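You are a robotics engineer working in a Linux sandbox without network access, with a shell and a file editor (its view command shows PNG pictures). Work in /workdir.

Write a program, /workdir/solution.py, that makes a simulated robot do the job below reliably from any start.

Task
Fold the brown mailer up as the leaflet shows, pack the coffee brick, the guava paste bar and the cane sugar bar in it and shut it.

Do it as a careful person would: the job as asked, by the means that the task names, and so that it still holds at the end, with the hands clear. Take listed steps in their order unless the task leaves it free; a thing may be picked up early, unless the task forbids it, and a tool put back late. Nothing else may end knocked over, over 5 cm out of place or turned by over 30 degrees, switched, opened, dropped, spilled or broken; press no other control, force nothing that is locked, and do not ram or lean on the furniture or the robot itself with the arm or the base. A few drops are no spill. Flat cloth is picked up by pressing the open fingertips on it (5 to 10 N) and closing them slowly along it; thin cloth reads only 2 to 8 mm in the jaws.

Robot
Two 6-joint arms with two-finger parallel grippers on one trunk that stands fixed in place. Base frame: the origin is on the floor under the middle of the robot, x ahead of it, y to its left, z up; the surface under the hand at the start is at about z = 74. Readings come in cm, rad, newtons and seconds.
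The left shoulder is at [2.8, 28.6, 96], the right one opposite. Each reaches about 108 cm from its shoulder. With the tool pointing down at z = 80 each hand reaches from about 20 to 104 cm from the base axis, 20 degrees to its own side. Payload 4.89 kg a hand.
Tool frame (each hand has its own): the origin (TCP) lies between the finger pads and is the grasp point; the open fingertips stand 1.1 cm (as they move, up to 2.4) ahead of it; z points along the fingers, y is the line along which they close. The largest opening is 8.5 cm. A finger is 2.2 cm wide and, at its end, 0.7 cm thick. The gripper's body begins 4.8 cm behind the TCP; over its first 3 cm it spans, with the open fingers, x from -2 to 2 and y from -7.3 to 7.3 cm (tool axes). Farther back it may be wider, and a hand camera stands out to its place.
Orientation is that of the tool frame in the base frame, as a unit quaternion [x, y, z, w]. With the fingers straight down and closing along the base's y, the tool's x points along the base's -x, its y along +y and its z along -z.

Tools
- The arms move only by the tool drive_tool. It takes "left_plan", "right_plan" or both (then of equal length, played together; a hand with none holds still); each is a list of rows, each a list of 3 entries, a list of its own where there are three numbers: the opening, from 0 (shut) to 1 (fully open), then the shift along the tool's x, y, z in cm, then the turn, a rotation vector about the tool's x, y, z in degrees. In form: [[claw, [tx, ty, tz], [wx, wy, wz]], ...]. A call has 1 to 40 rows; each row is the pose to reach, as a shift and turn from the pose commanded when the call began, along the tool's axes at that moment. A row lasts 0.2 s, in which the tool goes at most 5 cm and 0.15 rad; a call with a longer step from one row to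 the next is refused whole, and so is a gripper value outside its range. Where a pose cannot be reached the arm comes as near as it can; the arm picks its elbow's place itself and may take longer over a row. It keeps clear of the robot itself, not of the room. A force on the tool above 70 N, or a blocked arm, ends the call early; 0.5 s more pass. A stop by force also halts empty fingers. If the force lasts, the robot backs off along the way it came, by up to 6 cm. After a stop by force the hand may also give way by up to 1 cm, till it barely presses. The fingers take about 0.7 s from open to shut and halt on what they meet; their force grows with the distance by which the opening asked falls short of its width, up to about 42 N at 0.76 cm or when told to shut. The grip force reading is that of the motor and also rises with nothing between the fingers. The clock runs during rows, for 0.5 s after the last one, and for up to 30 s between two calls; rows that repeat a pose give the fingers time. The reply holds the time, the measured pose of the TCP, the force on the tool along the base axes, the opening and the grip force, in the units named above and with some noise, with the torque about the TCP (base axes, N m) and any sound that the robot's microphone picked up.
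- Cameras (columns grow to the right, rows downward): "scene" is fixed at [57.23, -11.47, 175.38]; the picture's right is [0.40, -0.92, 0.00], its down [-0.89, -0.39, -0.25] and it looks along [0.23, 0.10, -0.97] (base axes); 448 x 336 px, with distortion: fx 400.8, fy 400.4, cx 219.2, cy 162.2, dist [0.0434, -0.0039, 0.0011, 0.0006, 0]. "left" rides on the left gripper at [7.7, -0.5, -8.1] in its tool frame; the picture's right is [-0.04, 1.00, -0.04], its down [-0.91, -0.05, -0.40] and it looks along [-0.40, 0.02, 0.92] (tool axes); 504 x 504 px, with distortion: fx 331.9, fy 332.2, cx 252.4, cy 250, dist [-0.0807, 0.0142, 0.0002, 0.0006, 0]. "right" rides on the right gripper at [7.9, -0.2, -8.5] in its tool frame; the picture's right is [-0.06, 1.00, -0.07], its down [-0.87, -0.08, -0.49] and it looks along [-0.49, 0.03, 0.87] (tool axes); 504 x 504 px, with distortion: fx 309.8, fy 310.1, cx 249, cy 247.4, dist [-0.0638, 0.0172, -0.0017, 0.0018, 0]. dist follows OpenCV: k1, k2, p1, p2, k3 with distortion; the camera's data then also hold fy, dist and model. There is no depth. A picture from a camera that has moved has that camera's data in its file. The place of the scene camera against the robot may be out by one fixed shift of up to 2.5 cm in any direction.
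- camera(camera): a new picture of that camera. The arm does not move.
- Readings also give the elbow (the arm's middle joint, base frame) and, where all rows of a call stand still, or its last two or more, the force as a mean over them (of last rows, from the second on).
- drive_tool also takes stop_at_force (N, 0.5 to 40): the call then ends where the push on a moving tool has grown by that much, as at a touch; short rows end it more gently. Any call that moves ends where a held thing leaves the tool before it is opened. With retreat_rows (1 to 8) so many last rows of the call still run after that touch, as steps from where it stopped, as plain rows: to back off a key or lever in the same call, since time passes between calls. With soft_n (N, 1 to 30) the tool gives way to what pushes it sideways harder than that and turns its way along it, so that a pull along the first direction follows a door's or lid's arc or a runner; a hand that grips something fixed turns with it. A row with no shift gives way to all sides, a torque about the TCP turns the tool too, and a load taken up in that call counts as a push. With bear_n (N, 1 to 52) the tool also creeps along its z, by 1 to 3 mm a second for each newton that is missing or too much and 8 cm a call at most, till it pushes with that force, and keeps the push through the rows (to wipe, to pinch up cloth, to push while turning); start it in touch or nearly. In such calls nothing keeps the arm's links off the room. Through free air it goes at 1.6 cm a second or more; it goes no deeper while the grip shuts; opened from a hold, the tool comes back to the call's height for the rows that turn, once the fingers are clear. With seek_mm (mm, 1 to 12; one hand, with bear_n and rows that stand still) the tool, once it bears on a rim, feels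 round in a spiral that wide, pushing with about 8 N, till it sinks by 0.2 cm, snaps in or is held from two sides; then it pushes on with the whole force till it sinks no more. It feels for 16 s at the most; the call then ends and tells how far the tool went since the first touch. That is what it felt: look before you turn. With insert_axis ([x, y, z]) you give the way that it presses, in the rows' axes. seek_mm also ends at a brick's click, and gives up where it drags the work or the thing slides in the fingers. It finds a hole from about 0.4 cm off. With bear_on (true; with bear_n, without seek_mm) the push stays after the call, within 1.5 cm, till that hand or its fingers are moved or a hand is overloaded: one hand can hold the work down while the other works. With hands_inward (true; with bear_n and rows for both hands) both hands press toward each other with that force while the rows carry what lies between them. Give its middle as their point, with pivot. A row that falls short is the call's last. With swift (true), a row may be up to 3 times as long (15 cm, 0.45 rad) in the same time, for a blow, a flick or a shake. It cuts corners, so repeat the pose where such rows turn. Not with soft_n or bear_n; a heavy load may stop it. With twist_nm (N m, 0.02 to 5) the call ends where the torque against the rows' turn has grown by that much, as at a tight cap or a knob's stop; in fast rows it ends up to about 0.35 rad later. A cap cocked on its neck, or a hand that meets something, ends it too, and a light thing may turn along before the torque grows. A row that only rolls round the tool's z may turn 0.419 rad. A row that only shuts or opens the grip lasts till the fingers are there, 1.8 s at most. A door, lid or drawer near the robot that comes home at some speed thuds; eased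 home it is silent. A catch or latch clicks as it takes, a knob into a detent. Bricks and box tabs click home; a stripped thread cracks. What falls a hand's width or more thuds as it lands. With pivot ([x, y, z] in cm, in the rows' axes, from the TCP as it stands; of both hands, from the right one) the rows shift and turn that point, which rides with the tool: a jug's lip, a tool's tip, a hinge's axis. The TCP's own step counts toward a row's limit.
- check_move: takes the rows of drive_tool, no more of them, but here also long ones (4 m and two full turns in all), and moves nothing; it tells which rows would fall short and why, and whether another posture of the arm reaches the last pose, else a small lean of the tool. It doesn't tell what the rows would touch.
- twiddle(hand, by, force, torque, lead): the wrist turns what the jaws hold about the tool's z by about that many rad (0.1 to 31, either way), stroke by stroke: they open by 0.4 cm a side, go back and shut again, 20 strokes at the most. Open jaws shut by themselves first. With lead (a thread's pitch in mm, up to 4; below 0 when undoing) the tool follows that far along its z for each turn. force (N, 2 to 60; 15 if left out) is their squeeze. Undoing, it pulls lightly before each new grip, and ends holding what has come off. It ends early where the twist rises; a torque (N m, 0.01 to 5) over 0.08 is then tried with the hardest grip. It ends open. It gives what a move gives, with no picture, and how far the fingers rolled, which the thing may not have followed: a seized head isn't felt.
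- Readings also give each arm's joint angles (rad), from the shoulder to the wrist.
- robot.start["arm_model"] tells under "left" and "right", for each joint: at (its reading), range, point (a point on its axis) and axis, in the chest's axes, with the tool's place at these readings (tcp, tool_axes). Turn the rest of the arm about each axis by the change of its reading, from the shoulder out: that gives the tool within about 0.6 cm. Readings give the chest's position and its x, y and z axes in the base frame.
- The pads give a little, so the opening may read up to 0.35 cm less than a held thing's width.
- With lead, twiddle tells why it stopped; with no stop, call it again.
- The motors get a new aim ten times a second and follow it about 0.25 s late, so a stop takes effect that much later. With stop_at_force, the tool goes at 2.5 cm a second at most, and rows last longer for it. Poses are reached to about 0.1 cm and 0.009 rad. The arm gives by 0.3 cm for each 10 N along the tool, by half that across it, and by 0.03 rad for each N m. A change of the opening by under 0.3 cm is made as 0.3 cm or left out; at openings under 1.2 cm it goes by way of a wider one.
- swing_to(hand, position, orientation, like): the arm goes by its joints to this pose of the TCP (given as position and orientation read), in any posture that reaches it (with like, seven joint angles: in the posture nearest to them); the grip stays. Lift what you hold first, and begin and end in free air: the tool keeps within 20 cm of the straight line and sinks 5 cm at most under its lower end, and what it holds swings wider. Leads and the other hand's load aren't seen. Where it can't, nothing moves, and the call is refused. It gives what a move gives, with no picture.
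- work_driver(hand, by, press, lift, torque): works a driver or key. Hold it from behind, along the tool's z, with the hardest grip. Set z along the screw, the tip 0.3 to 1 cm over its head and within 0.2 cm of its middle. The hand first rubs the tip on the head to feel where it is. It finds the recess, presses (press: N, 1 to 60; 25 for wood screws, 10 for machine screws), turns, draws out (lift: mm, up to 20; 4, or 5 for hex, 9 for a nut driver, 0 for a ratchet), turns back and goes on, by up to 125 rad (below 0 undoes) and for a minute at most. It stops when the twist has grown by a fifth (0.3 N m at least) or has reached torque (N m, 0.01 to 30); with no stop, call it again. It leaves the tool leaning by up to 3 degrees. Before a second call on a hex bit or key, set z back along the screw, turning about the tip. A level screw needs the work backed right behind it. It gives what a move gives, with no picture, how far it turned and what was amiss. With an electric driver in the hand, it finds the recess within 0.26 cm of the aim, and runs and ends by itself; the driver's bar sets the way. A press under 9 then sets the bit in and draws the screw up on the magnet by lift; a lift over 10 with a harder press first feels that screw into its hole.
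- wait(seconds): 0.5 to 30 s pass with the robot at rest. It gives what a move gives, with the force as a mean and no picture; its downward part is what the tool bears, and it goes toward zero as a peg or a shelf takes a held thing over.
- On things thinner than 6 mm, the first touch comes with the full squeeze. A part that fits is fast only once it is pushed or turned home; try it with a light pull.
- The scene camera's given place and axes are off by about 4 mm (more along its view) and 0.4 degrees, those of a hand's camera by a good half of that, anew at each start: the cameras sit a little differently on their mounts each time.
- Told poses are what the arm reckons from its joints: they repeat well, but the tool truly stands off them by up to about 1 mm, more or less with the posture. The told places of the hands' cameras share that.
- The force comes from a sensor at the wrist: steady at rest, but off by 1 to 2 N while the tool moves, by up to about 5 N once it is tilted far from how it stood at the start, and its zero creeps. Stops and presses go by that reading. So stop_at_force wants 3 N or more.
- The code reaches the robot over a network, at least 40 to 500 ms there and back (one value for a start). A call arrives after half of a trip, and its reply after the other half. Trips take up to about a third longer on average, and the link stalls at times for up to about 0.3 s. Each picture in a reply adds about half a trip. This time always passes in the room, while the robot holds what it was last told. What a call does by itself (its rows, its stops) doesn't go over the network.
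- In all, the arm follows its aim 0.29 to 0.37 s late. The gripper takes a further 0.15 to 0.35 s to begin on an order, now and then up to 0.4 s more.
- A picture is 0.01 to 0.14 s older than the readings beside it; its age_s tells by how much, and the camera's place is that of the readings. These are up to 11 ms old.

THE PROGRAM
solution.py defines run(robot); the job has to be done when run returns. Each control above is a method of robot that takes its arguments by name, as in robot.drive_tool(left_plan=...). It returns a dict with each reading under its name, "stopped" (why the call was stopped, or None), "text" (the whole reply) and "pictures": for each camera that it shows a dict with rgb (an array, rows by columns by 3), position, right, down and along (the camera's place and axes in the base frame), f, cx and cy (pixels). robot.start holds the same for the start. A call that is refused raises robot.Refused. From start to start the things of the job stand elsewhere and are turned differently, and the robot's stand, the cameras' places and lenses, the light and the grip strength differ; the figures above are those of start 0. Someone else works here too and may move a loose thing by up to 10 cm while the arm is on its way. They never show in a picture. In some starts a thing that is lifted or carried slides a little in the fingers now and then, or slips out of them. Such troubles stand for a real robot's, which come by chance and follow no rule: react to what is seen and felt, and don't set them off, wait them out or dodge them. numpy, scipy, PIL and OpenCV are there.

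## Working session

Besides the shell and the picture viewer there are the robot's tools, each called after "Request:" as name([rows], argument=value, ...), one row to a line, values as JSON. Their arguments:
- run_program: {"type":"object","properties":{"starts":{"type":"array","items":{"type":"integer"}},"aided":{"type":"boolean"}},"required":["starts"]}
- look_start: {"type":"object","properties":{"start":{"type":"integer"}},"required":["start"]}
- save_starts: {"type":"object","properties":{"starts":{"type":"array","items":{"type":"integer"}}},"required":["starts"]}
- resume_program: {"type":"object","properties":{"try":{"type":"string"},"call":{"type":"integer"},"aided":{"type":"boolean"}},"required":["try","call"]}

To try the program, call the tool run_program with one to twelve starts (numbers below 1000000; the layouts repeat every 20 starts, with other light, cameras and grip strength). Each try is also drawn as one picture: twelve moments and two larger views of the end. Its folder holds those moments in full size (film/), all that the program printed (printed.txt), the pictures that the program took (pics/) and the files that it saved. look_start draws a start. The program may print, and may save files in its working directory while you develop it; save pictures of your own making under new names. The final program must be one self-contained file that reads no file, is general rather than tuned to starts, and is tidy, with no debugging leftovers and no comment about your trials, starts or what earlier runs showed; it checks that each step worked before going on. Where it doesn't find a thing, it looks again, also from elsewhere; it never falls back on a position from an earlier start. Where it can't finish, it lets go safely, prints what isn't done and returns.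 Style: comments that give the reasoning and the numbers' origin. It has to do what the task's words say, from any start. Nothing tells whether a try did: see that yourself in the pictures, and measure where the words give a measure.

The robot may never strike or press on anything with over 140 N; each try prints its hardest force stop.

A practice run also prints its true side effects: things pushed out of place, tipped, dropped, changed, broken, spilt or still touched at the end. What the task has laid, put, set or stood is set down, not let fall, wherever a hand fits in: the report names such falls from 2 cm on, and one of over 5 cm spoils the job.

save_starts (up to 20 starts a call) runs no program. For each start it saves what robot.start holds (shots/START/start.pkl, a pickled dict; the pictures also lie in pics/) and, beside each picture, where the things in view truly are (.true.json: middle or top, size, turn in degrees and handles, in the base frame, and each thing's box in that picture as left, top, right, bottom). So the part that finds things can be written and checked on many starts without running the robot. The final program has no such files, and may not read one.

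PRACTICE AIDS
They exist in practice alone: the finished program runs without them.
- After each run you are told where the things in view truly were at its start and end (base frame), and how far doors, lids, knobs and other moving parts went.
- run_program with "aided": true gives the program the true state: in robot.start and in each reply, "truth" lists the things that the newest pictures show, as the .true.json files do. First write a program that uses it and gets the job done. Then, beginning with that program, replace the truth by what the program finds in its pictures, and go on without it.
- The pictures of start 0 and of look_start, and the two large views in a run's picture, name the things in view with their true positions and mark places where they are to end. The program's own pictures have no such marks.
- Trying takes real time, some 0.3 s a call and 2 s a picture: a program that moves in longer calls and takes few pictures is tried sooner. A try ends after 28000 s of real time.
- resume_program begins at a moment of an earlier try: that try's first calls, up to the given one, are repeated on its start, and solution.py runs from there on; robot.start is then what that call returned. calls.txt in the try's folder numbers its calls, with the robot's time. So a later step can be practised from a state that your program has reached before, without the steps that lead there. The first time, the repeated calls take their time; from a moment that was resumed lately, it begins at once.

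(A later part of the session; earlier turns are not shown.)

```bash
cd /workdir && head -c 29000 src/d_job.py
```

```text
# ----------------------------------------------------------------------------- the job

DWELL = 20
CARRY = 4.5         # a lift by this much takes the sagging blank over the gifts
SLANT_TIP_Z = 0.97  # height of the shut tips' middle when they rest on the card at 45 degrees


class Job:
    def __init__(self, robot):
        # Until the mailer is found, the paths use the base frame turned like a mailer.
        self.mailer = Mailer((0, 0, 74), -90)
        self.arms = Arms(robot, self.mailer)
        self.eyes = Eyes(robot, self.arms, self.mailer)
        self.folds = self.mailer.folds
        self.height_felt = False
        self.widths = {}

    # ------------------------------------------------------------ places to wait and look

    def nearer(self, point):
        return min(self.arms.hands, key=lambda hand: np.linalg.norm(point - SHOULDER[hand.name]))

    def lead(self):
        """The hand that reaches the lid more easily, and the other one."""
        hand = min(self.arms.hands, key=lambda hand: hand.stretch(
            *hand.to_base(vec(8, TUCK_Y, 5), tool(55))))
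        return hand, hand.other

    def perch(self, hand):
        """Waypoint beside the box, clear of all flaps, from which the camera sees it.

        On the side of a skew mailer that points away it is swung toward the robot.
        """
        away = hand.frame()[0]
        swing = rz(-np.sign(away[1]) * np.degrees(np.arcsin(max(away[0], 0))))
        return swing @ vec(22, 2, 15), swing @ tool(42, 0 if away[1] > 0 else 179), 0

    def rest(self):
        """Let go of the mailer and wait on the perches."""
        for hand in self.arms.hands:
            self.release(hand)
        self.arms.go({hand: [self.perch(hand)] for hand in self.arms.hands}, 22)

    def stand_clear(self):
        """Pull both arms out of the scene camera's view of the table."""
        paths = {}
        for hand in self.arms.hands:
            self.release(hand)
            tip = hand.aim()[0]
            place = vec(38, SHOULDER[hand.name][1], self.mailer.origin[2] + 26)
            paths[hand] = [((*tip[:2], max(tip[2], 26)),),
                           (*hand.from_base(place, rz(-90) @ DOWN), OPEN)]
        self.arms.go(paths, 22)

    # ------------------------------------------------------------------ finding the blank

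    def find_blank(self):
        self.stand_clear()
        self.eyes.find_blank()
        # Each hand looks twice, half a turn apart, which tells the error of its
        # camera's mount from the place of the blank.
        hands, views = self.arms.hands, []
        home = 0 if self.mailer.faces_robot() else 180
        for stations in ([((22, 3, 24), tool(0, home)), ((14, 3, 20), tool(10, 90))],
                         [((20, 3, 21), tool(5, home)), ((18, 3, 21), tool(20, -90))]):
            self.arms.go(dict.fromkeys(hands, stations), 22, dwell=1)
            views += [self.eyes.view(hand.name) for hand in hands]
        self.eyes.calibrate(views)
        self.rest()

    def note_height(self, hand, expected):
        """Set the table's height by a fingertip that rests on the flat card."""
        error = hand.tip()[2] - expected
        if abs(error) > 0.7:
            raise Hindered('the holding finger did not come down on flat card')
        if not self.height_felt:
            self.height_felt = True
            self.eyes.set_height(self.mailer.origin[2] + error)

    # ------------------------------------------------------------------------ the holders

    def release(self, hand):
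        leave, hand.leave = hand.leave, None
        if leave:
            leave(hand)

    def hold_base(self, hand):
        """Pin the blank on its middle line, where pushes along y cannot turn it."""
        if hand.leave:
            return
        hand.go([((6, 1, 12), rz(20) @ tool(45, -90), 0), ((0, 1, 4),)], 20)
        hand.go([((0, 1, 1.5),)], 8)
        hand.leave = self.leave_press
        hand.bear(38, slant=18)     # pressing straight down, the arm also pushes outward
        self.note_height(hand, SLANT_TIP_Z)

    def hold_flap(self, hand):
        """Pin a side flap with both fingers, out of the way of the lid and its wings."""
        self.release(hand)
        hand.go([((20, 0, 10), tool(20, 90), 7.65), ((17.6, 0, 4),)], 20)
        hand.go([((17.6, 0, 1),)], 5)
        hand.leave = self.leave_press
        hand.bear(25)   # open fingers curl in from about 22 N each
        self.note_height(hand, 0.45)

    def tipping(self, holder, edge, angle):
        """Waypoints that roll the held mailer about the line x = edge on the table."""
        (tip, turn), pivot = holder.aim(), vec(edge, 0, 0)
        free = vec(*tip[:2], holder.tip()[2])
        return [(tip, turn)] + [(pivot + ry(part) @ (free - pivot), ry(part) @ turn)
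                                for part in np.linspace(0, angle, 8)]

    def leave_press(self, hand):
        hand.lift_off()
        tip, turn = hand.aim()
        hand.go([(tip - 12 * turn[:, 2],), self.perch(hand)], 20)

    def hold_front(self, hand, deep):
        """Grip the upright front wall and press the box lightly on the table.

        The deep grip is the firmer one; the shallow one clears a packed box.
        """
        if hand.leave:
            return
        self.release(hand.other)
        self.eyes.look()
        x, z, lean, gap = (3.5, 3.0, 15, 4.2) if deep else (2.8, 4.4, 8, 2.2)
        top = spot(self.folds, 'front', x, FRONT_END)[1]
        hand.go([((14, -11, 12), tool(lean, 90), gap), ((x + 1, -8, 9),),
                 ((x + lean / 15, top, 8),)], 20)
        hand.go([((x, -WALL_Y, z),)], 8)
        hand.leave = self.leave_front
        self.pinch_card(hand, 'front wall')
        hand.shift(-0.4 * UP)   # about 9 N, through the give of the arm
        self.folds['front'] = 90

    def leave_front(self, hand):
        x = hand.aim()[0][0]
        hand.set_gap(2.2)
        hand.go([((x + 0.5, -WALL_Y, 8.5),), ((x + 1, -9, 9.5),), ((16, -11, 13),),
                 self.perch(hand)], 20)

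    def hanging(self, twist, height):
        """Waypoint that holds the mailer up by its lid, tilted back against the base's sag."""
        return spot({'back': 90}, 'tuck', 0, 24.5) + height * UP, tool(0, twist, -height)

    def grip_lid(self, hand, twist):
        top = spot(self.folds, 'tuck', 0, 24.5)
        hand.go([(top + vec(17, 0, 7), tool(0, twist), OPEN), (top + 6 * UP,)], 22)
        hand.go([(top,), self.hanging(twist, 0)], 10)
        hand.leave = self.leave_lid
        self.pinch_card(hand, 'lid')

    def leave_lid(self, hand):
        hand.set_gap(OPEN)
        hand.shift(7 * UP)
        hand.go([((21, 0, 26), DOWN)], 22)

    def pinch_card(self, hand, what):
        hand.set_gap(0)
        if not CARD / 2 < hand.width() < CARD * 2.5:
            raise Hindered(f'the fingers did not get hold of the {what}')

    # ---------------------------------------------------------------- front and back walls

    def crease_front(self):
        """Lift the front wall off the table by its edge and break its crease.

        No finger gets under flat card. The open fingertips stand on the table, push
        on the edge and carry it up by friction, rolling so that it cannot slip off.
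        """
        holder, worker = self.lead()
        self.eyes.look()
        self.hold_base(holder)
        y = FRONT_END - 1.6
        worker.go([((10, y - 3, 11), DOWN, 7.2), ((0, y, 5),), ((0, y, 2.5),)], 20)
        worker.go([((0, y, 0.3),)], 8)
        self.nestle(worker)

        def edge(angle):
            roll = min(1.5 * angle, 35)
            depth = np.interp(angle, (10, 65, 100), (0, 0.6, 1.4))
            point = spot({'front': angle}, 'front', 0, FRONT_END + depth, 0.1)
            corner = tool(pitch=roll) @ vec(0.7, 0, 0.4) + rx(roll - 14) @ vec(0, -0.4, 0)
            return point + corner, tool(pitch=roll)

        preload = worker.aim()[0] - edge(0)[0]
        angles = [0.5, 1.5, 3, 5, 7.5, *sweep(10, 100, 5), *sweep(90, 60, 10)]
        worker.go([(point + preload, turn) for point, turn in map(edge, angles)], 8)
        worker.go([((0, -12, 5),), ((3, -12, 10),)])
        self.eyes.look({'front': 52})
        if self.folds['front'] < 35:
            raise Hindered('the front wall did not come up')

    def nestle(self, hand):
        """Feel into the corner: 3 N down on the table and 12 N against the card's edge."""
        zero = hand.force()
        for _ in range(14):
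            force, tip = hand.force() - zero, hand.aim()[0]
            down = force[2]
            push = -force[1] - 0.4 * max(down, 0)   # less the friction on the table
            room = tip[2] + 0.3                     # the table may end before the card does
            if (room < 0.01 or down > 1) and down < 6 and abs(push - 12) < 2.5:
                return
            sink = min(np.clip((3 - down) * 0.03 + 0.1 * (down < 0.7), -0.15, 0.2), room)
            on = np.clip((12 - push) * 0.014 + 0.2 * (push < 1.5), -0.1, 0.4)
            hand.shift(vec(0, on if room < 0.01 or down > 0.7 else 0, -sink))
        raise Hindered('the fingers found no purchase on the front edge')

    def fork(self, angle, aside=(0, 0, 0), shut=0.0):
        """Waypoint with the tuck flap's side edge lying on the lower of the open fingers.

        With the lid past upright the fingers can shut and stand up behind it.
        """
        lean, twist = (58, 0) if self.mailer.faces_robot() else (50, 179)
        turn, gap = tool(lean + (20 - lean) * shut), OPEN * (1 - shut)
        edge = spot({'back': angle}, 'tuck', 7.75, 23.4, -CARD / 2)
        tip = edge + turn @ vec(-1.1, gap / 2, 2.3) + shut * vec(-1.5, 1.65, 0) + aside
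        return tip, turn @ rz(-twist), gap

    def reach_under_lid(self, worker):
        """Get a finger under the flat lid by tipping the blank sideways by its front wall."""
        holder, grip = worker.other, tool(15, 90)
        self.hold_base(worker)
        holder.go([((5, -8, 9), grip, OPEN), ((3.5, -8, 2.8),)], 12)
        holder.leave = self.leave_sprung_front
        holder.go([((3.5, -WALL_Y - gap / 3, 2.8), grip, gap) for gap in sweep(7.6, 0.4, 0.9)])
        self.pinch_card(holder, 'front wall')
        self.release(worker)
        # A far blank is drawn nearer; its base lies 12 cm or more from the table's edge.
        pull = vec(0, -np.clip(worker.stretch(*worker.to_base(*self.fork(11)[:2])) + 1, 0, 6.5), 0)
        holder.shift(pull, 5)
        self.mailer.origin = self.mailer.to_base(pull)
        tipping = self.tipping(holder, 13.8, 15)
        self.arms.go({holder: tipping, worker: [self.fork(11, (8, -3, 4))]}, 20)
        worker.go([self.fork(11, (4, 0, 0.5)), self.fork(11)], 8)
        holder.go(tipping[::-1], 4)
        self.hold_flap(holder)

    def leave_sprung_front(self, hand):
        """Open while following the front wall back to the half-raised angle it keeps."""
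        hand.go([((3.5, -WALL_Y - 0.41 * gap, 2.8), None, gap) for gap in sweep(0.9, OPEN, 1.5)]
                + [((5, -8.6, 9),), ((16, -5, 12),)])
        self.folds['front'] = 52

    def reach_under_overhang(self, worker):
        """Get a finger under a flat lid that points at the robot, beyond the table's edge.

        Where the finger meets the table instead, the blank is pushed out that much farther.
        """
        for _ in range(3):
            self.hold_flap(worker.other)
            way = [self.fork(-5, aside) for aside in ((8, 0, 16), (0, 6, 7), (0, 6, 0), (0, 0, 0))]
            worker.go(way[:2], 20)
            if not worker.go(way[2:], stop_at_force=7):
                return
            missing = worker.tip()[1] - way[3][0][1]
            worker.go([(worker.aim()[0] + vec(0, 6 - missing, 0.3),), *way[1::-1]], 10)
            self.rest()
            self.slide_blank(missing + 1)
        raise Hindered('there was no room for a finger under the lid')

    def slide_blank(self, distance):
        """Push the flat blank toward its lid, with a fingertip behind each side flap."""
        hands = self.arms.hands
        self.arms.go(dict.fromkeys(hands, [((20, -6.5, 10), tool(10, 90), 0),
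                                           ((19, -6.5, 2.5),)]), 20)
        for hand in hands:
            hand.go([((19, -6.5, -0.5),)], 2, stop_at_force=3)
        self.arms.go({hand: [(hand.aim()[0] + vec(0, distance + 1, 0),)] for hand in hands}, 5)
        self.arms.go({hand: [(hand.aim()[0] + vec(0, -0.5, 1),), (hand.aim()[0] + 10 * UP,)]
                      for hand in hands}, 10)
        self.rest()
        self.mailer.origin = self.mailer.to_base(vec(0, distance, 0))
        self.eyes.look()

    def overbend(self, hand, wall, goal):
        """Press a wall on till the fingertips are down at the height of the goal.

        From 138 degrees its ears meet the side flaps and have to be bent back, which
        takes some 30 N. Slanted by 20 degrees, that push slips neither on the wall nor
        the blank on the table. The crease sets further while it is held.
        """
        inward, zero = (-1 if wall == 'back' else 1), hand.force()
        for _ in range(14):
            short, (_, across, down) = hand.tip()[2] - goal[2], hand.force() - zero
            if short < 0.1 or down > 42:
                break
            sink = min(short + 0.1, 0.5)
            steer = np.clip((tand(20) * down + inward * across) * 0.025, -0.3, 0.3)
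            hand.shift(vec(0, inward * (0.5 * sink + steer), -sink), 4)
        self.arms.wait(DWELL)

    def raise_back(self, peak=158):
        worker, _ = self.lead()
        if self.mailer.faces_robot():
            self.reach_under_lid(worker)
        else:
            self.reach_under_overhang(worker)
        first = 11 if self.mailer.faces_robot() else 0
        self.eyes.look({'back': first})

        def on_wall(angle):
            return contact({'back': angle}, 'back', 0, 10.7, turn)

        # The long lever raises the wall; then the finger slides down onto the wall
        # itself, since the lid's crease would break before the ears gave way.
        turn = tool(0, 90, -15)
        slide = [contact({'back': 125, 'lid': 3}, 'lid', 4, 21, turn),
                 contact({'back': 128, 'lid': 3}, 'lid', 0, 12, turn), on_wall(134)]
        worker.go([self.fork(angle, shut=np.interp(angle, (95, 125), (0, 1)))
                   for angle in (*sweep(first, 95, 5), *sweep(98, 125, 3))])
        worker.go(slide, 10)
        self.overbend(worker, 'back', on_wall(peak)[0])
        worker.go([on_wall(150), on_wall(142), *slide[::-1],
                   *(self.fork(angle, shut=1) for angle in sweep(125, 80, 7)),
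                   self.fork(80, (14, 0, 0), 1), self.perch(worker)])
        self.folds.update({'back ear+': -23, 'back ear-': -23})
        self.eyes.look({'back': 90})
        if self.folds['back'] < 78:
            raise Hindered('the back wall does not stand')

    def raise_front(self, peak=154):
        holder, worker = self.lead()

        def at(angle):
            pitch = np.interp(angle, (70, 130), (45, 8))
            return contact({'front': angle}, 'front', 0, -10.4, tool(pitch=pitch), 7.2,
                           off=1.2 * tand(max(0, 90 - pitch - angle)))

        approach = [((16, -11, 14), DOWN, 7.2), ((3, -16, 9), tool(pitch=35)),
                    ((0, -15, 3.5), tool(pitch=45))]
        self.rest()
        if self.folds['front'] < 25:
            # The wall still lies flat: lift the mailer and set it down on the fingers.
            self.grip_lid(holder, 90)
            holder.go([self.hanging(90, CARRY)], 6)
            worker.go(approach, 22)
            worker.go([((0, -13.5, 1.3),), ((0, -10.2, 1.2),)], 8)
            holder.go([self.hanging(90, 0)], 6)
            self.hold_flap(holder)
            self.eyes.look({'front': 30, 'back': 90})
        else:
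            self.hold_flap(holder)
            self.eyes.look()
            worker.go(approach, 22)
        worker.go([at(angle) for angle in sweep(35, 134, 8)], 12)
        self.overbend(worker, 'front', at(peak)[0])
        worker.go([*map(at, sweep(150, 70, 10)), ((3, -13, 9),), ((16, -11, 14),),
                   self.perch(worker)], 20)
        self.folds.update({'front ear+': -23, 'front ear-': -23})
        self.rest()
        self.eyes.look({'front': 87, 'back': self.folds['back']})
        if self.folds['front'] < 74:
            raise Hindered('the front wall does not stand')

    def strain(self, mailer):
        """How far the wings' sweep, the farthest move to come, would be out of reach."""
        return max(hand.stretch(mailer.to_base(vec(15 * side, 7, 12)), rz(mailer.yaw) @ tool(62 * side))
                   for hand, side in ((self.arms.right, 1), (self.arms.left, -1)))

    def good_place(self):
        """The nearest place, front toward the robot, that is in reach and clear of the gifts.

        The base lies 12 cm or more from the table's edge, so it may come 3 cm nearer.
        """
        corners = np.vstack([self.eyes.find_gift(name).outline() for name in GIFTS])
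        first = wrap(self.mailer.yaw + 90, 180) - 90

        def cost(place):
            x, y, _ = np.abs(place.from_base(corners).T)
            room = np.minimum(np.maximum(x - FLAP_END - 1, y - 5.3), np.maximum(x - 14, y - 14))
            return (10 * max(0, 1.5 - room.min()) + 2 * max(0, self.strain(place) + 1)
                    + np.linalg.norm(place.origin - self.mailer.origin) / 4
                    + abs(place.yaw - first) / 60 + abs(place.yaw + 90) / 40)

        return min((Mailer(self.mailer.origin + (x, y, 0), yaw) for x in (-3, 0, 3)
                    for y in range(-10, 11, 2) for yaw in range(-115, -60, 5)), key=cost)

    def turn_round(self):
        """Carry the mailer by its upright lid to a place where both hands can work on it.

        It turns about the middle of its base, just high enough to pass over the gifts,
        and keeps a little to the near side because the leaflet stands behind.
        """
        self.stand_clear()
        self.eyes.look({'back': self.folds['back']})
        place, hand = self.good_place(), self.nearer(self.mailer.origin)
        angle = wrap(place.yaw - self.mailer.yaw)
        swing = angle * hand.side
        way, near = (place.origin - self.mailer.origin) @ hand.frame(), -hand.frame()[0]
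        twist = 90 if self.mailer.faces_robot() else 90 * np.sign(swing)

        def carried(part, height=CARRY):
            tip, turn = self.hanging(twist, height)
            shift = way * part + near * abs(angle) / 60 * sind(180 * part)
            return rz(swing * part) @ tip + shift, rz(swing * part) @ turn

        self.grip_lid(hand, twist)
        hand.go([carried(0)], 6)
        stages = sweep(0, 1, 50 / max(abs(angle), 50))
        for first, last in zip(stages, stages[1:]):
            hand.go([carried(part) for part in np.linspace(first, last, 9)])
            if hand.width() < CARD / 2:
                raise Hindered('the mailer slipped from the fingers')
        hand.go([carried(1, 0)], 6)
        self.mailer.origin, self.mailer.yaw = place.origin, place.yaw
        self.rest()
        self.eyes.look({'back': 88})

    # ------------------------------------------------------------------ ears and side walls

    def fold_ear(self, worker, wall):
        """Sweep an ear far in. The push is low, where it hardly moves the ear's wall."""
        self.hold_front(worker.other, deep=True)
        sign, ear = (1 if wall == 'back' else -1), wall + ' ear'

        def at(angle, aside=(0, 0, 0)):
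            # At the back the hand pitches forward to pass under the lid's wing.
            turn = tool(np.interp(angle, (50, 110), (52, 45)), 0,
                        np.interp(angle, (-20, 40), (0, 15)) * (sign > 0))
            tip = contact({'front': 90, 'back': 88, ear + '+': angle}, ear + '+', 12.7,
                          sign * np.interp(angle, (90, 165), (7.2, 6.45)), turn)[0]
            return tip + vec(*aside) * (1, sign, 1), turn, 0

        worker.go([at(-45, (9, 1.5, 7)), at(-45, (3.5, 1.5, 2))], 20)
        worker.go([at(-45, (0, 1.5, 0)), *map(at, sweep(-40, 165, 10))], 8, dwell=1)
        worker.go([*map(at, sweep(155, 60, 10)), at(60, (6, 0, 4.5)), self.perch(worker)], 20)
        self.eyes.look({worker.own(ear): 85, 'back': self.folds['back']})
        if self.folds[worker.own(ear)] < 65:
            raise Hindered(f'a {ear} did not stay in')

    def set_back(self, worker):
        """Stand the back wall at 87 degrees, where the friction of its crease keeps it.

        Further in, the wing is in the side flap's way; further out, the ear is.
        """
        if 84.5 < self.folds['back'] < 90.5:
            return
        now, goal = (spot({'back': angle}, 'tuck', 5, 24.5) for angle in (self.folds['back'], 87))
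        worker.go([(now + vec(14, -3, 5), tool(35, -90), OPEN), (now + vec(3.5, 0, 5),)], 20)
        worker.go([(now,), (goal,)], 12)
        worker.set_gap(0.5)
        worker.set_gap(6)
        worker.go([(goal + vec(3.5, 0, 5),), (goal + vec(15, -3, 5),), self.perch(worker)], 20)
        self.eyes.look({'back': 87})

    def lift_flap(self, worker):
        """Raise the outer wall and bend the rest of the flap in over it.

        The holder tips the box so that a finger gets under the flap. Pushed from
        there, the creases break from the base outward. That order matters: if the inner
        crease gives before the top one, the tab ends too high to reach its slot. So the
        finger then pushes only 2 cm beyond them, which loads the top one a third more.
        """
        holder = worker.other
        far = FLAP_END if self.folds[holder.own('outer')] < 20 else SIDE_X
        tipping = self.tipping(holder, far, np.degrees(5.2 / (FLAP_END + far)))

        def at(outer, bend, lever, twist=-90):
            lean = np.interp(outer, (25, 70), (55, 20))
            inner = min(bend / 2, 10)
            return contact({'outer+': outer, 'top+': bend - inner, 'inner+': inner}, 'inner+',
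                           INNER_X + lever, -1, tool(lean, twist, 5),
                           off=2 * tand(max(0, 90 - lean - outer - bend)))

        self.arms.go({holder: tipping,
                      worker: [((28, -1, 8), tool(55, -90, 5), 0), ((25.5, -1, 3.6),)]}, 20)
        worker.go([((23, -1, 2.7),), ((20.5, -1, 2),)], 8)
        holder.go(tipping[::-1], 8)
        worker.go([at(outer, 8, np.interp(outer, (55, 85), (4.5, 2))) for outer in sweep(20, 90, 5)]
                  + [at(90, bend, 2) for bend in sweep(12, 62, 5)], 10)
        worker.go([at(90, 62, 2 + 2.5 * part, -90 + 90 * part) for part in sweep(0, 1, 0.08)], 8)

    def roll_flap(self, worker):
        """Roll the inner wall down with one finger while the other backs the outer wall."""
        def at(bend, spread=1.0):
            top = np.interp(bend, (62, 140, 150, 180), (52, 130, 130, 60))
            point = spot({'outer+': 90, 'top+': top, 'inner+': bend - top}, 'inner+',
                         INNER_X + 4.5, -1, -CARD / 2)
            lean = np.interp(bend, (90, 170), (20, 0))
            gap = spread * min(6, (9.5 - point[0]) / cosd(lean) + max(0, 90 - bend) / 20)
            return point + ry(lean) @ vec(gap / 2, 0, 0), tool(lean, 0, 5), gap

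        worker.go([at(62, spread) for spread in sweep(0, 1, 0.12)], 5)
        worker.go([at(bend) for bend in (*sweep(62, 150, 3.5), *sweep(152, 180, 1.5))], 5)
        worker.set_gap(0.25)
        pinched = worker.width()
        worker.set_gap(3.4)
        worker.go([((9, -1.3, 8.5),)], 10)
        if not 0.6 < pinched < 1.3:     # three layers of card
            raise Hindered('the side wall did not close up double')

    def seat_tab(self, worker):
        """Press on the inner side of the double wall's top till the tab clicks home."""
        worker.set_gap(0)
        worker.go([((8.3, -1, 7.3), tool(pitch=5))], 10)
        zero = worker.force()
        worker.go([((8.3, -1, 5.7),)], 1.5)
        height, push = worker.tip()[2], (worker.force() - zero)[2]
        worker.go([((8.3, -1, 7),), ((9, -1, 9.5),)], 6)
        worker.go([((15, -2, 12),), self.perch(worker)], 20)
        return height, push

    def fold_side(self, worker):
        self.hold_front(worker.other, deep=True)
        self.eyes.look({'back': self.folds['back']})
        self.set_back(worker)
        clicks = self.arms.clicks
        self.lift_flap(worker)
        self.roll_flap(worker)
        self.seat_tab(worker)
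        for panel, angle in (('outer', 90), ('top', 95), ('inner', 85),
                             ('front ear', 90), ('back ear', 90)):
            self.folds[worker.own(panel)] = angle
        self.folds['back'] = 89
        self.eyes.look()
        if self.arms.clicks == clicks:
            raise Hindered('the tab did not click into its slot')

    # ---------------------------------------------------------------------------- packing

    def pick(self, name, height):
        """Lift a gift by its long sides, the fingertips at the given height on them."""
        self.stand_clear()
        gift = self.eyes.find_gift(name)
        hand = self.nearer(gift.foot)

        def grasp():
            outward = gift.foot - SHOULDER[hand.name]
            bearing = np.degrees(np.arctan2(outward[1], outward[0]))
            heading = rz(bearing + wrap(gift.yaw - bearing, 180) - 90)
            # The camera stands out by 8 cm: turn it away from the lid and its wings.
            x, y, _ = self.mailer.from_base(gift.foot - 8 * heading[:, 1])
            if np.hypot(max(abs(x) - 13.8, 0), y - WALL_Y) < 3.8:
                heading = heading @ rz(180)
            # A far gift is reached by pitching the wrist toward the arm.
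            for pitch in range(6, 31, 3):
                if hand.stretch(gift.foot + 4 * UP, heading @ tool(pitch=pitch)) < 0:
                    break
            return (*hand.from_base(gift.foot, heading @ tool(pitch=pitch)), pitch)

        foot, turn, pitch = grasp()
        hand.go([(foot + 26 * UP, turn), (foot - 11 * turn[:, 2],)], 22, dwell=1)
        gift = self.eyes.check_gift(hand, gift)
        foot, turn, pitch = grasp()
        hand.go([(foot + 3 * UP, turn, min(gift.width + 2.2, OPEN))], 12)
        hand.go([(foot + height * UP,)], stop_at_force=6)
        hand.set_gap(gift.width - 0.6)
        hand.go([(foot + 3 * UP,)], 8)
        if abs(hand.width() - gift.width) > 0.45:
            raise Hindered(f'the fingers did not get hold of the {name}')
        return hand, pitch

    def pack(self, name, end):
        """Lay a gift on the box's floor, at the end given by its sign or in the middle."""
        height = 0.6 if end else 0.8
        hand, pitch = self.pick(name, height)
        width = self.widths[end] = hand.width()
        end *= hand.side
        slope = ry(-20 * end)
        if end:
            goal = vec(end * (7.0 - width), 0.35, 0.4) + slope @ vec(end * width / 2, 0, height)
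        else:
            goal = vec(hand.side * (self.widths[-1] - self.widths[1]) / 2, 0.35, 2.2)
        tip = hand.aim()[0]
        hand.go([((*tip[:2], 4),), ((max(tip[0], 25), min(tip[1], 22), 4),),
                 ((25, -1, 4), tool(pitch=pitch))], 18)
        self.eyes.look()
        hand.go([((19, -2, 9.5),), ((end * 2, 0, 9.5), slope @ tool(pitch=pitch)),
                 (goal + slope @ UP * 2,)], 14)
        hand.go([(goal,)], stop_at_force=5)
        hand.set_gap(width + 0.5)
        hand.go([((end * 2, -0.5, 9),), ((20, -3, 12), DOWN)])
        self.eyes.look()

    # ---------------------------------------------------------------------------- the lid

    def fold_tuck(self, worker):
        """Break the tuck flap's crease by gripping the flap and tipping it forward."""
        self.hold_front(worker.other, deep=False)
        turn = tool(35, -90)

        def at(angle, back=0.0):
            return (spot({'back': 89.5, 'tuck': angle}, 'tuck', 5, 24)
                    - back * rx(angle) @ turn[:, 2], rx(angle) @ turn)

        worker.go([(at(0, 8)[0] + vec(10, -2, 0), turn, 6), at(0, 6)], 20)
        worker.go([at(0)], 12)
        self.pinch_card(worker, 'tuck flap')
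        # Beyond 85 degrees the wrist would come down on the table.
        worker.go([at(angle) for angle in sweep(5, 85, 5)])
        worker.go([at(angle) for angle in sweep(80, 40, 5)])
        worker.set_gap(3.4)
        worker.go([at(40, 7), ((22, -3, 20),), self.perch(worker)], 20)
        self.eyes.look({'tuck': 40})
        if self.folds['tuck'] < 25:
            raise Hindered('the tuck flap did not stay bent')

    def fold_wing(self, worker):
        """Sweep a wing right round onto the lid, so that it stays a little past square."""
        self.hold_front(worker.other, deep=False)

        def at(angle, aside=(0, 0, 0), lid=0):
            part = np.interp(angle, (90, 170), (0, 1))
            turn = rx(15 * part) @ rz(-20 * part) @ tool(62)
            tip = contact({'back': 89.5, 'lid': lid, 'wing+': angle}, 'wing+', 12.3, 16.8, turn)[0]
            r
```

```bash
cd /workdir && sed -n 545,700p src/d_job.py && cat src/z_dev.py && cat build.sh ed.py lg.sh
```

```text
        gift = self.eyes.check_gift(hand, gift)
        foot, turn, pitch = grasp()
        hand.go([(foot + 3 * UP, turn, min(gift.width + 2.2, OPEN))], 12)
        hand.go([(foot + height * UP,)], stop_at_force=6)
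        hand.set_gap(gift.width - 0.6)
        hand.go([(foot + 3 * UP,)], 8)
        if abs(hand.width() - gift.width) > 0.45:
            raise Hindered(f'the fingers did not get hold of the {name}')
        return hand, pitch

    def pack(self, name, end):
        """Lay a gift on the box's floor, at the end given by its sign or in the middle."""
        height = 0.6 if end else 0.8
        hand, pitch = self.pick(name, height)
        width = self.widths[end] = hand.width()
        end *= hand.side
        slope = ry(-20 * end)
        if end:
            goal = vec(end * (7.0 - width), 0.35, 0.4) + slope @ vec(end * width / 2, 0, height)
        else:
            goal = vec(hand.side * (self.widths[-1] - self.widths[1]) / 2, 0.35, 2.2)
        tip = hand.aim()[0]
        hand.go([((*tip[:2], 4),), ((max(tip[0], 25), min(tip[1], 22), 4),),
                 ((25, -1, 4), tool(pitch=pitch))], 18)
        self.eyes.look()
        hand.go([((19, -2, 9.5),), ((end * 2, 0, 9.5), slope @ tool(pitch=pitch)),
                 (goal + slope @ UP * 2,)], 14)
        hand.go([(goal,)], stop_at_force=5)
        hand.set_gap(width + 0.5)
        hand.go([((end * 2, -0.5, 9),), ((20, -3, 12), DOWN)])
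        self.eyes.look()

    # ---------------------------------------------------------------------------- the lid

    def fold_tuck(self, worker):
        """Break the tuck flap's crease by gripping the flap and tipping it forward."""
        self.hold_front(worker.other, deep=False)
        turn = tool(35, -90)

        def at(angle, back=0.0):
            return (spot({'back': 89.5, 'tuck': angle}, 'tuck', 5, 24)
                    - back * rx(angle) @ turn[:, 2], rx(angle) @ turn)

        worker.go([(at(0, 8)[0] + vec(10, -2, 0), turn, 6), at(0, 6)], 20)
        worker.go([at(0)], 12)
        self.pinch_card(worker, 'tuck flap')
        # Beyond 85 degrees the wrist would come down on the table.
        worker.go([at(angle) for angle in sweep(5, 85, 5)])
        worker.go([at(angle) for angle in sweep(80, 40, 5)])
        worker.set_gap(3.4)
        worker.go([at(40, 7), ((22, -3, 20),), self.perch(worker)], 20)
        self.eyes.look({'tuck': 40})
        if self.folds['tuck'] < 25:
            raise Hindered('the tuck flap did not stay bent')

    def fold_wing(self, worker):
        """Sweep a wing right round onto the lid, so that it stays a little past square."""
        self.hold_front(worker.other, deep=False)

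        def at(angle, aside=(0, 0, 0), lid=0):
            part = np.interp(angle, (90, 170), (0, 1))
            turn = rx(15 * part) @ rz(-20 * part) @ tool(62)
            tip = contact({'back': 89.5, 'lid': lid, 'wing+': angle}, 'wing+', 12.3, 16.8, turn)[0]
            return tip + aside, turn, 0

        worker.go([at(-25, (7, 0, 2))], 20)
        worker.go([*map(at, sweep(-25, 175, 10)), at(175, lid=-4)], 10, dwell=10)
        worker.go([*map(at, sweep(165, 70, 10)), at(70, (10, -2, 2)), self.perch(worker)], 20)
        self.eyes.look({worker.own('wing'): 95})
        if self.folds[worker.own('wing')] < 85:
            raise Hindered('a wing did not stay in')

    def shut_lid(self, worker):
        """Fold the lid down with the tuck flap kept in, then press it home.

        The open jaws straddle the corner between the two: one finger holds the flap
        in at 118 degrees, so that its edge passes inside the front wall, while the
        other drives the lid.
        """
        holder = worker.other
        self.release(holder)
        self.eyes.look()
        holder.go([((16, -1, 11), tool(22, 90), 5.1), ((9.75, -1, 7.7),)], 12)
        holder.leave = self.leave_press
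        holder.bear(22)

        def straddle(lid, tuck, gap=None):
            folds = {'back': 89.5, 'lid': lid, 'tuck': tuck}
            pitch = np.interp(lid, (0, 68), (-15, 15))
            across, out = rx(pitch)[:, 1], -frames(folds)['lid'][0][:, 2]
            point = spot(folds, 'tuck', 2, TUCK_Y + np.interp(lid, (20, 60), (4, 3)), -CARD / 2)
            if gap is None:
                gap = (spot(folds, 'lid', 0, 20, -CARD / 2) - point) @ out / (across @ out)
            return point + across * gap / 2, tool(20, 90, pitch), gap

        tip, turn, gap = straddle(0, 40, 5.5)
        worker.go([((20, 0, 26), turn, gap), (tip + 5 * UP,)], 20)
        worker.go([straddle(0, tuck, 5.9 - tuck / 100) for tuck in sweep(40, 118, 4)], 6)
        worker.go([straddle(lid, np.interp(lid, (54, 66), (118, 110)))
                   for lid in sweep(0, 66, 2)], 6)

        def on_lid(lid, gap):
            point = spot({'back': 89.5, 'lid': lid}, 'lid', 2, LID_Y + 5.2 + (lid - 66) / 8,
                         -CARD / 2)
            return point - rx(15)[:, 1] * gap / 2, None, gap

        # The front wall now holds the flap, so the front finger opens past that wall.
        worker.go([on_lid(66, gap) for gap in sweep(worker.gap, OPEN, 0.5)]
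                  + [on_lid(lid, OPEN) for lid in sweep(68, 86, 2)], 6)
        worker.shift(-2 * UP, 2, stop_at_force=8)
        worker.shift(3 * UP, 4)
        worker.go([((10, -4, 14),), self.perch(worker)], 20)
        self.rest()
        self.eyes.look({'lid': 91, 'tuck': 89})
        if self.folds['lid'] < 86:
            raise Hindered('the lid did not stay shut')

    # ------------------------------------------------------------------------- the order

    def steps(self):
        left, right = self.arms.hands
        yield self.find_blank,
        if self.mailer.faces_robot():
            yield self.crease_front,
        yield self.raise_back,
        if not self.mailer.faces_robot() or self.strain(self.mailer) > 2:
            yield self.turn_round,
        yield self.raise_front,
        for hand in (right, left):
            yield self.fold_ear, hand, 'back'
            yield self.fold_ear, hand, 'front'
        yield self.fold_side, left
        yield self.fold_side, right
        yield self.pack, 'coffee brick', -1
        yield self.pack, 'guava paste bar', 1
        yield self.pack, 'cane sugar bar', 0
        yield self.rest,
        near, far = self.lead()
        yield self.fold_tuck, far
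        yield self.fold_wing, far
        yield self.fold_wing, near
        yield self.shut_lid, near


def run(robot):
    job = Job(robot)
    for step, *arguments in job.steps():
        step(*arguments)


# ======================= development only =======================
import sys, json, time, traceback, builtins
np.set_printoptions(precision=2, suppress=True, linewidth=200)
def log(*a):
    with open('log.txt','a') as f: builtins.print(*a,file=f)
NAMES={'front':'front wall','back':'back wall','lid':'lid','tuck':'tuck flap'}
for _t,_w in(('+','right'),('-','left')):
    NAMES.update({'outer'+_t:_w+' outer wall','top'+_t:_w+' wall top','inner'+_t:_w+' inner wall','front ear'+_t:_w+' front ear','back ear'+_t:_w+' back ear','wing'+_t:_w+' lid wing'})
FINE={}
def _where():
    f=sys._getframe(2)
    while f and type(f.f_locals.get('self')).__name__!='Job': f=f.f_back
    return '%s:%d'%(f.f_code.co_name,f.f_lineno-f.f_code.co_firstlineno) if f else '?'
class Spy:
    def __init__(s,robot):
        s.r=robot; s.start=robot.start; s.Refused=robot.Refused; s.n=0; s.T={}; s.fresh=set(); s.pics=[]; s.count={}; s.job=None; s.live={}; s.held={}
        if 'left_position' not in s.start: s.start=s.wait(seconds=0.5)
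        s.note(robot.start)
    def note(s,r):
        for t in r.get('truth') or []: s.T[t['name']]=t; s.fresh.add(t['name'])
    def wait(s,**k): s.n+=1; return s.r.wait(**k)
    def camera(s,camera):
        s.n+=1; r=s.r.camera(camera=camera); s.note(r); k=s.count[camera]=s.count.get(camera,0)+1; s.pics.append((camera,k)); return r
    def drive_tool(s,**k):
        s.n+=1; r=s.r.drive_tool(**k); a=s.job.arms; a.reading=r; o=[]
        for h in a.hands:
            if h.name+'_plan' in k or h.leave:
                tcp,ax=h.measured(); t=h.from_base(tcp+ax[:,2]*ahead(min(h.width(),8.5)),ax)[0]; f=h.force()
                old=s.held.get(h.name); mv=h.name+'_plan' in k
                if mv or old is None or abs(old-f).max()>3: o.append('%s %.2f %.2f %.2f F%.0f %.0f %.0f g%.2f'%(h.name[0] if mv else '('+h.name[0],*t,*(f.round()+0),h.width())); s.held[h.name]=f
        x=[('LEFT' if 'left the tool' in l else 'TOUCH' if 'changed by as much' in l else l[:110]) for l in r['text'].split('\n') if not l.startswith(('stops so far','t:','left_','right_','chest','left joints','right joints'))]
        T={t['name']:t for t in r.get('truth') or []}
        for key,v in NAMES.items():
            t=T.get('brown mailer '+v)
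            if t and abs(t['now']-s.live.get(key,0))>2: s.live[key]=t['now']; o.append('%s=%.0f'%(_short(key),t['now']))
        t=T.get('brown mailer')
        if t:
            p=np.r_[a.mailer.from_base(t['centre'])[:2],wrap(t['yaw']-a.mailer.yaw)/4,t['tilt']/6]
            if abs(p-s.live.get('p',p*0)).max()>.3 and abs(p).max()>.3 and s.n>2: o.append('M %.1f %.1f y%.0f t%.0f'%(*p[:2],p[2]*4,p[3]*6)); s.live['p']=p
        log(' ',s.n,_where(),*o,*(['!!']+x if x else []))
        return r
    def truth(s):
        o={}
        if 'brown mailer' in s.fresh:
            m=s.T['brown mailer']; yaw=m['yaw']; num=den=0
            for n,p in {'left outer wall':(-9.33,0),'right outer wall':(9.33,0),'front wall':(0,-5.15),'back wall':(0,5.15)}.items():
                n='brown mailer '+n
                if n in s.fresh:
                    q=(rz(-yaw)@(np.array(s.T[n]['pivot'])-m['centre']))[:2]; num+=p[0]*q[1]-p[1]*q[0]; den+=p[0]**2+p[1]**2
            o=dict(origin=[*m['centre'][:2],m['centre'][2]-.15],yaw=yaw+(np.clip(np.degrees(num/den),-.5,.5) if den else 0),tilt=m['tilt'])
        o['folds']={k:s.T['brown mailer '+v]['now'] for k,v in NAMES.items() if 'brown mailer '+v in s.fresh}
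        o['gifts']={n:{k:s.T[n][k] for k in('centre','yaw','size','tilt')} for n in GIFTS if n in s.fresh}
        return o
    def record(s,kind,before,**k):
        a=s.job.arms; t=s.truth()
        d=dict(kind=kind,n=s.n,where=_where(),pics=s.pics,truth=t,before=before,reading={q:v for q,v in a.reading.items() if q.startswith(('left_','right_','chest'))},**k)
        with open('looks.txt','a') as f: f.write(json.dumps(d,default=lambda x:np.asarray(x).tolist())+'\n')
        s.pics=[]; s.fresh=set(); return t
def _state(m): return dict(origin=m.origin.tolist(),yaw=float(m.yaw),folds=dict(m.folds))
def _short(k): return ''.join(w[0] if ' ' in k and i==0 else w for i,w in enumerate(k.split()))
class TruthEyes:
    def __init__(s,robot,arms,mailer): s.robot,s.arms,s.mailer=robot,arms,mailer; s.seen={}
    def view(s,n): s.robot.camera(camera=n)
    def find_blank(s):
        s.robot.fresh=set(); s.view('scene'); t=s.robot.record('blank',_state(s.mailer)); s.mailer.origin=np.array(t['origin']); s.mailer.yaw=t['yaw']
    def calibrate(s,v): s.view('scene'); s.apply(s.robot.record('calibrate',_state(s.mailer)),{})
    def set_height(s,z): log('height',round(z-s.mailer.origin[2],2)); s.mailer.origin[2]=z
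    def apply(s,t,e):
        m=s.mailer; o=''
        if 'origin' in t:
            o='d %.1f %.1f %.1f yaw %.1f tilt %g'%(*m.from_base(t['origin']),wrap(t['yaw']-m.yaw),t['tilt']); m.origin[:2]=t['origin'][:2]; m.yaw=t['yaw']
        m.folds.update({k:t['folds'].get(k,v) for k,v in e.items()})
        log(' L',s.robot.n,_where(),o,*['%s=%.0f'%(_short(k),v) for k,v in t['folds'].items() if k in e or abs(v-s.seen.get(k,0))>2.5])
        s.seen.update({k:v for k,v in t['folds'].items() if k in e or abs(v-s.seen.get(k,0))>2.5})
    def look(s,e={}):
        for c in('scene','left','right'): s.view(c)
        s.apply(s.robot.record('look',_state(s.mailer),expected=e),e)
    def gift(s,n): t=s.robot.T[n]; log(' G',n,s.mailer.from_base(t['centre']),t['yaw'],t['size']); return Gift(n,(*t['centre'][:2],s.mailer.origin[2]),t['yaw'],t['size'])
    def find_gift(s,n): s.view('scene'); s.robot.record('gift',_state(s.mailer),name=n); return s.gift(n)
    def check_gift(s,h,g): s.view(h.name); s.robot.record('check',_state(s.mailer),name=g.name); return s.gift(g.name)
def run(robot):
    global Eyes
    spy=Spy(robot)
    if TRUTH: Eyes=TruthEyes
    job=spy.job=Job(spy); go=job.arms.go
    def fine(*a,**k):
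        globals()['MOST_ROWS']=FINE.get(_where().split(':')[0],40); return go(*a,**k)
    job.arms.go=fine
    for step,*a in job.steps():
        name=' '.join([step.__name__]+[str(getattr(x,'name',x)) for x in a]); log('STEP',spy.n,name,'t=%.0f'%job.arms.reading['t'])
        try: step(*a)
        except Hindered as e:
            log('FAIL',e); print('FAIL',name,str(e)[:80]); job.eyes.look(); return
    print('done')
#!/bin/bash
cd /workdir; cat src/a_model.py src/b_arms.py $(ls src/c_eyes.py 2>/dev/null) src/d_job.py > solution.py
[ -n "$1" ] && { cat src/z_dev.py >> solution.py; echo -e "$1" >> solution.py; }
python -c "import ast;ast.parse(open('solution.py').read())"
"""from ed import *: put(file, text) replaces methods/functions of the same name (or inserts after `after`), drop(file, names), sub(file, old, new)"""
import re,ast
def _span(src,name,cls=None):
    for n in ast.walk(ast.parse(src)):
        if isinstance(n,(ast.Module,ast.ClassDef)) and (cls is None or getattr(n,'name',None)==cls):
            for m in n.body:
                if isinstance(m,(ast.FunctionDef,ast.ClassDef)) and m.name==name: return min([m.lineno]+[d.lineno for d in m.decorator_list])-1,m.end_lineno
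def put(f,text,after=None,cls=None):
    f='/workdir/src/'+f; text=text.strip('\n'); ind=re.match(' *',text).group()
    for block in re.split(r'\n+(?=%s(?:def|class) )'%ind,text):
        src=open(f).read(); L=src.split('\n'); name=re.match(r' *(?:def|class) (\w+)',block).group(1); s=_span(src,name,cls)
        if s: L[s[0]:s[1]]=block.split('\n')
        else: e=_span(src,after,cls)[1]; L[e:e]=['']*(1 if ind else 2)+block.split('\n')
        open(f,'w').write('\n'.join(L)); after=name
def drop(f,*names):
    f='/workdir/src/'+f
    for name in names:
        src=open(f).read(); L=src.split('\n'); a,b=_span(src,name)
        while b<len(L)-1 and not L[b].strip(): b+=1
        del L[a:b]; open(f,'w').write('\n'.join(L))
def sub(f,old,new):
    f='/workdir/src/'+f; s=open(f).read(); assert s.count(old)==1,(s.count(old),old); open(f,'w').write(s.replace(old,new))
#!/bin/bash
# lg.sh RUN_START FROM_PATTERN [N]  : log from first match on
f=$(ls -d /workdir/runs/${1/_/_start})/log.txt; grep -m1 -A${3:-40} -- "$2" $f | grep -v "rest:4\|stand_clear" | sed 's/ g0.00//g; s/\(\.[0-9]\)0\b/\1/g' | cut -c1-${W:-170}
```

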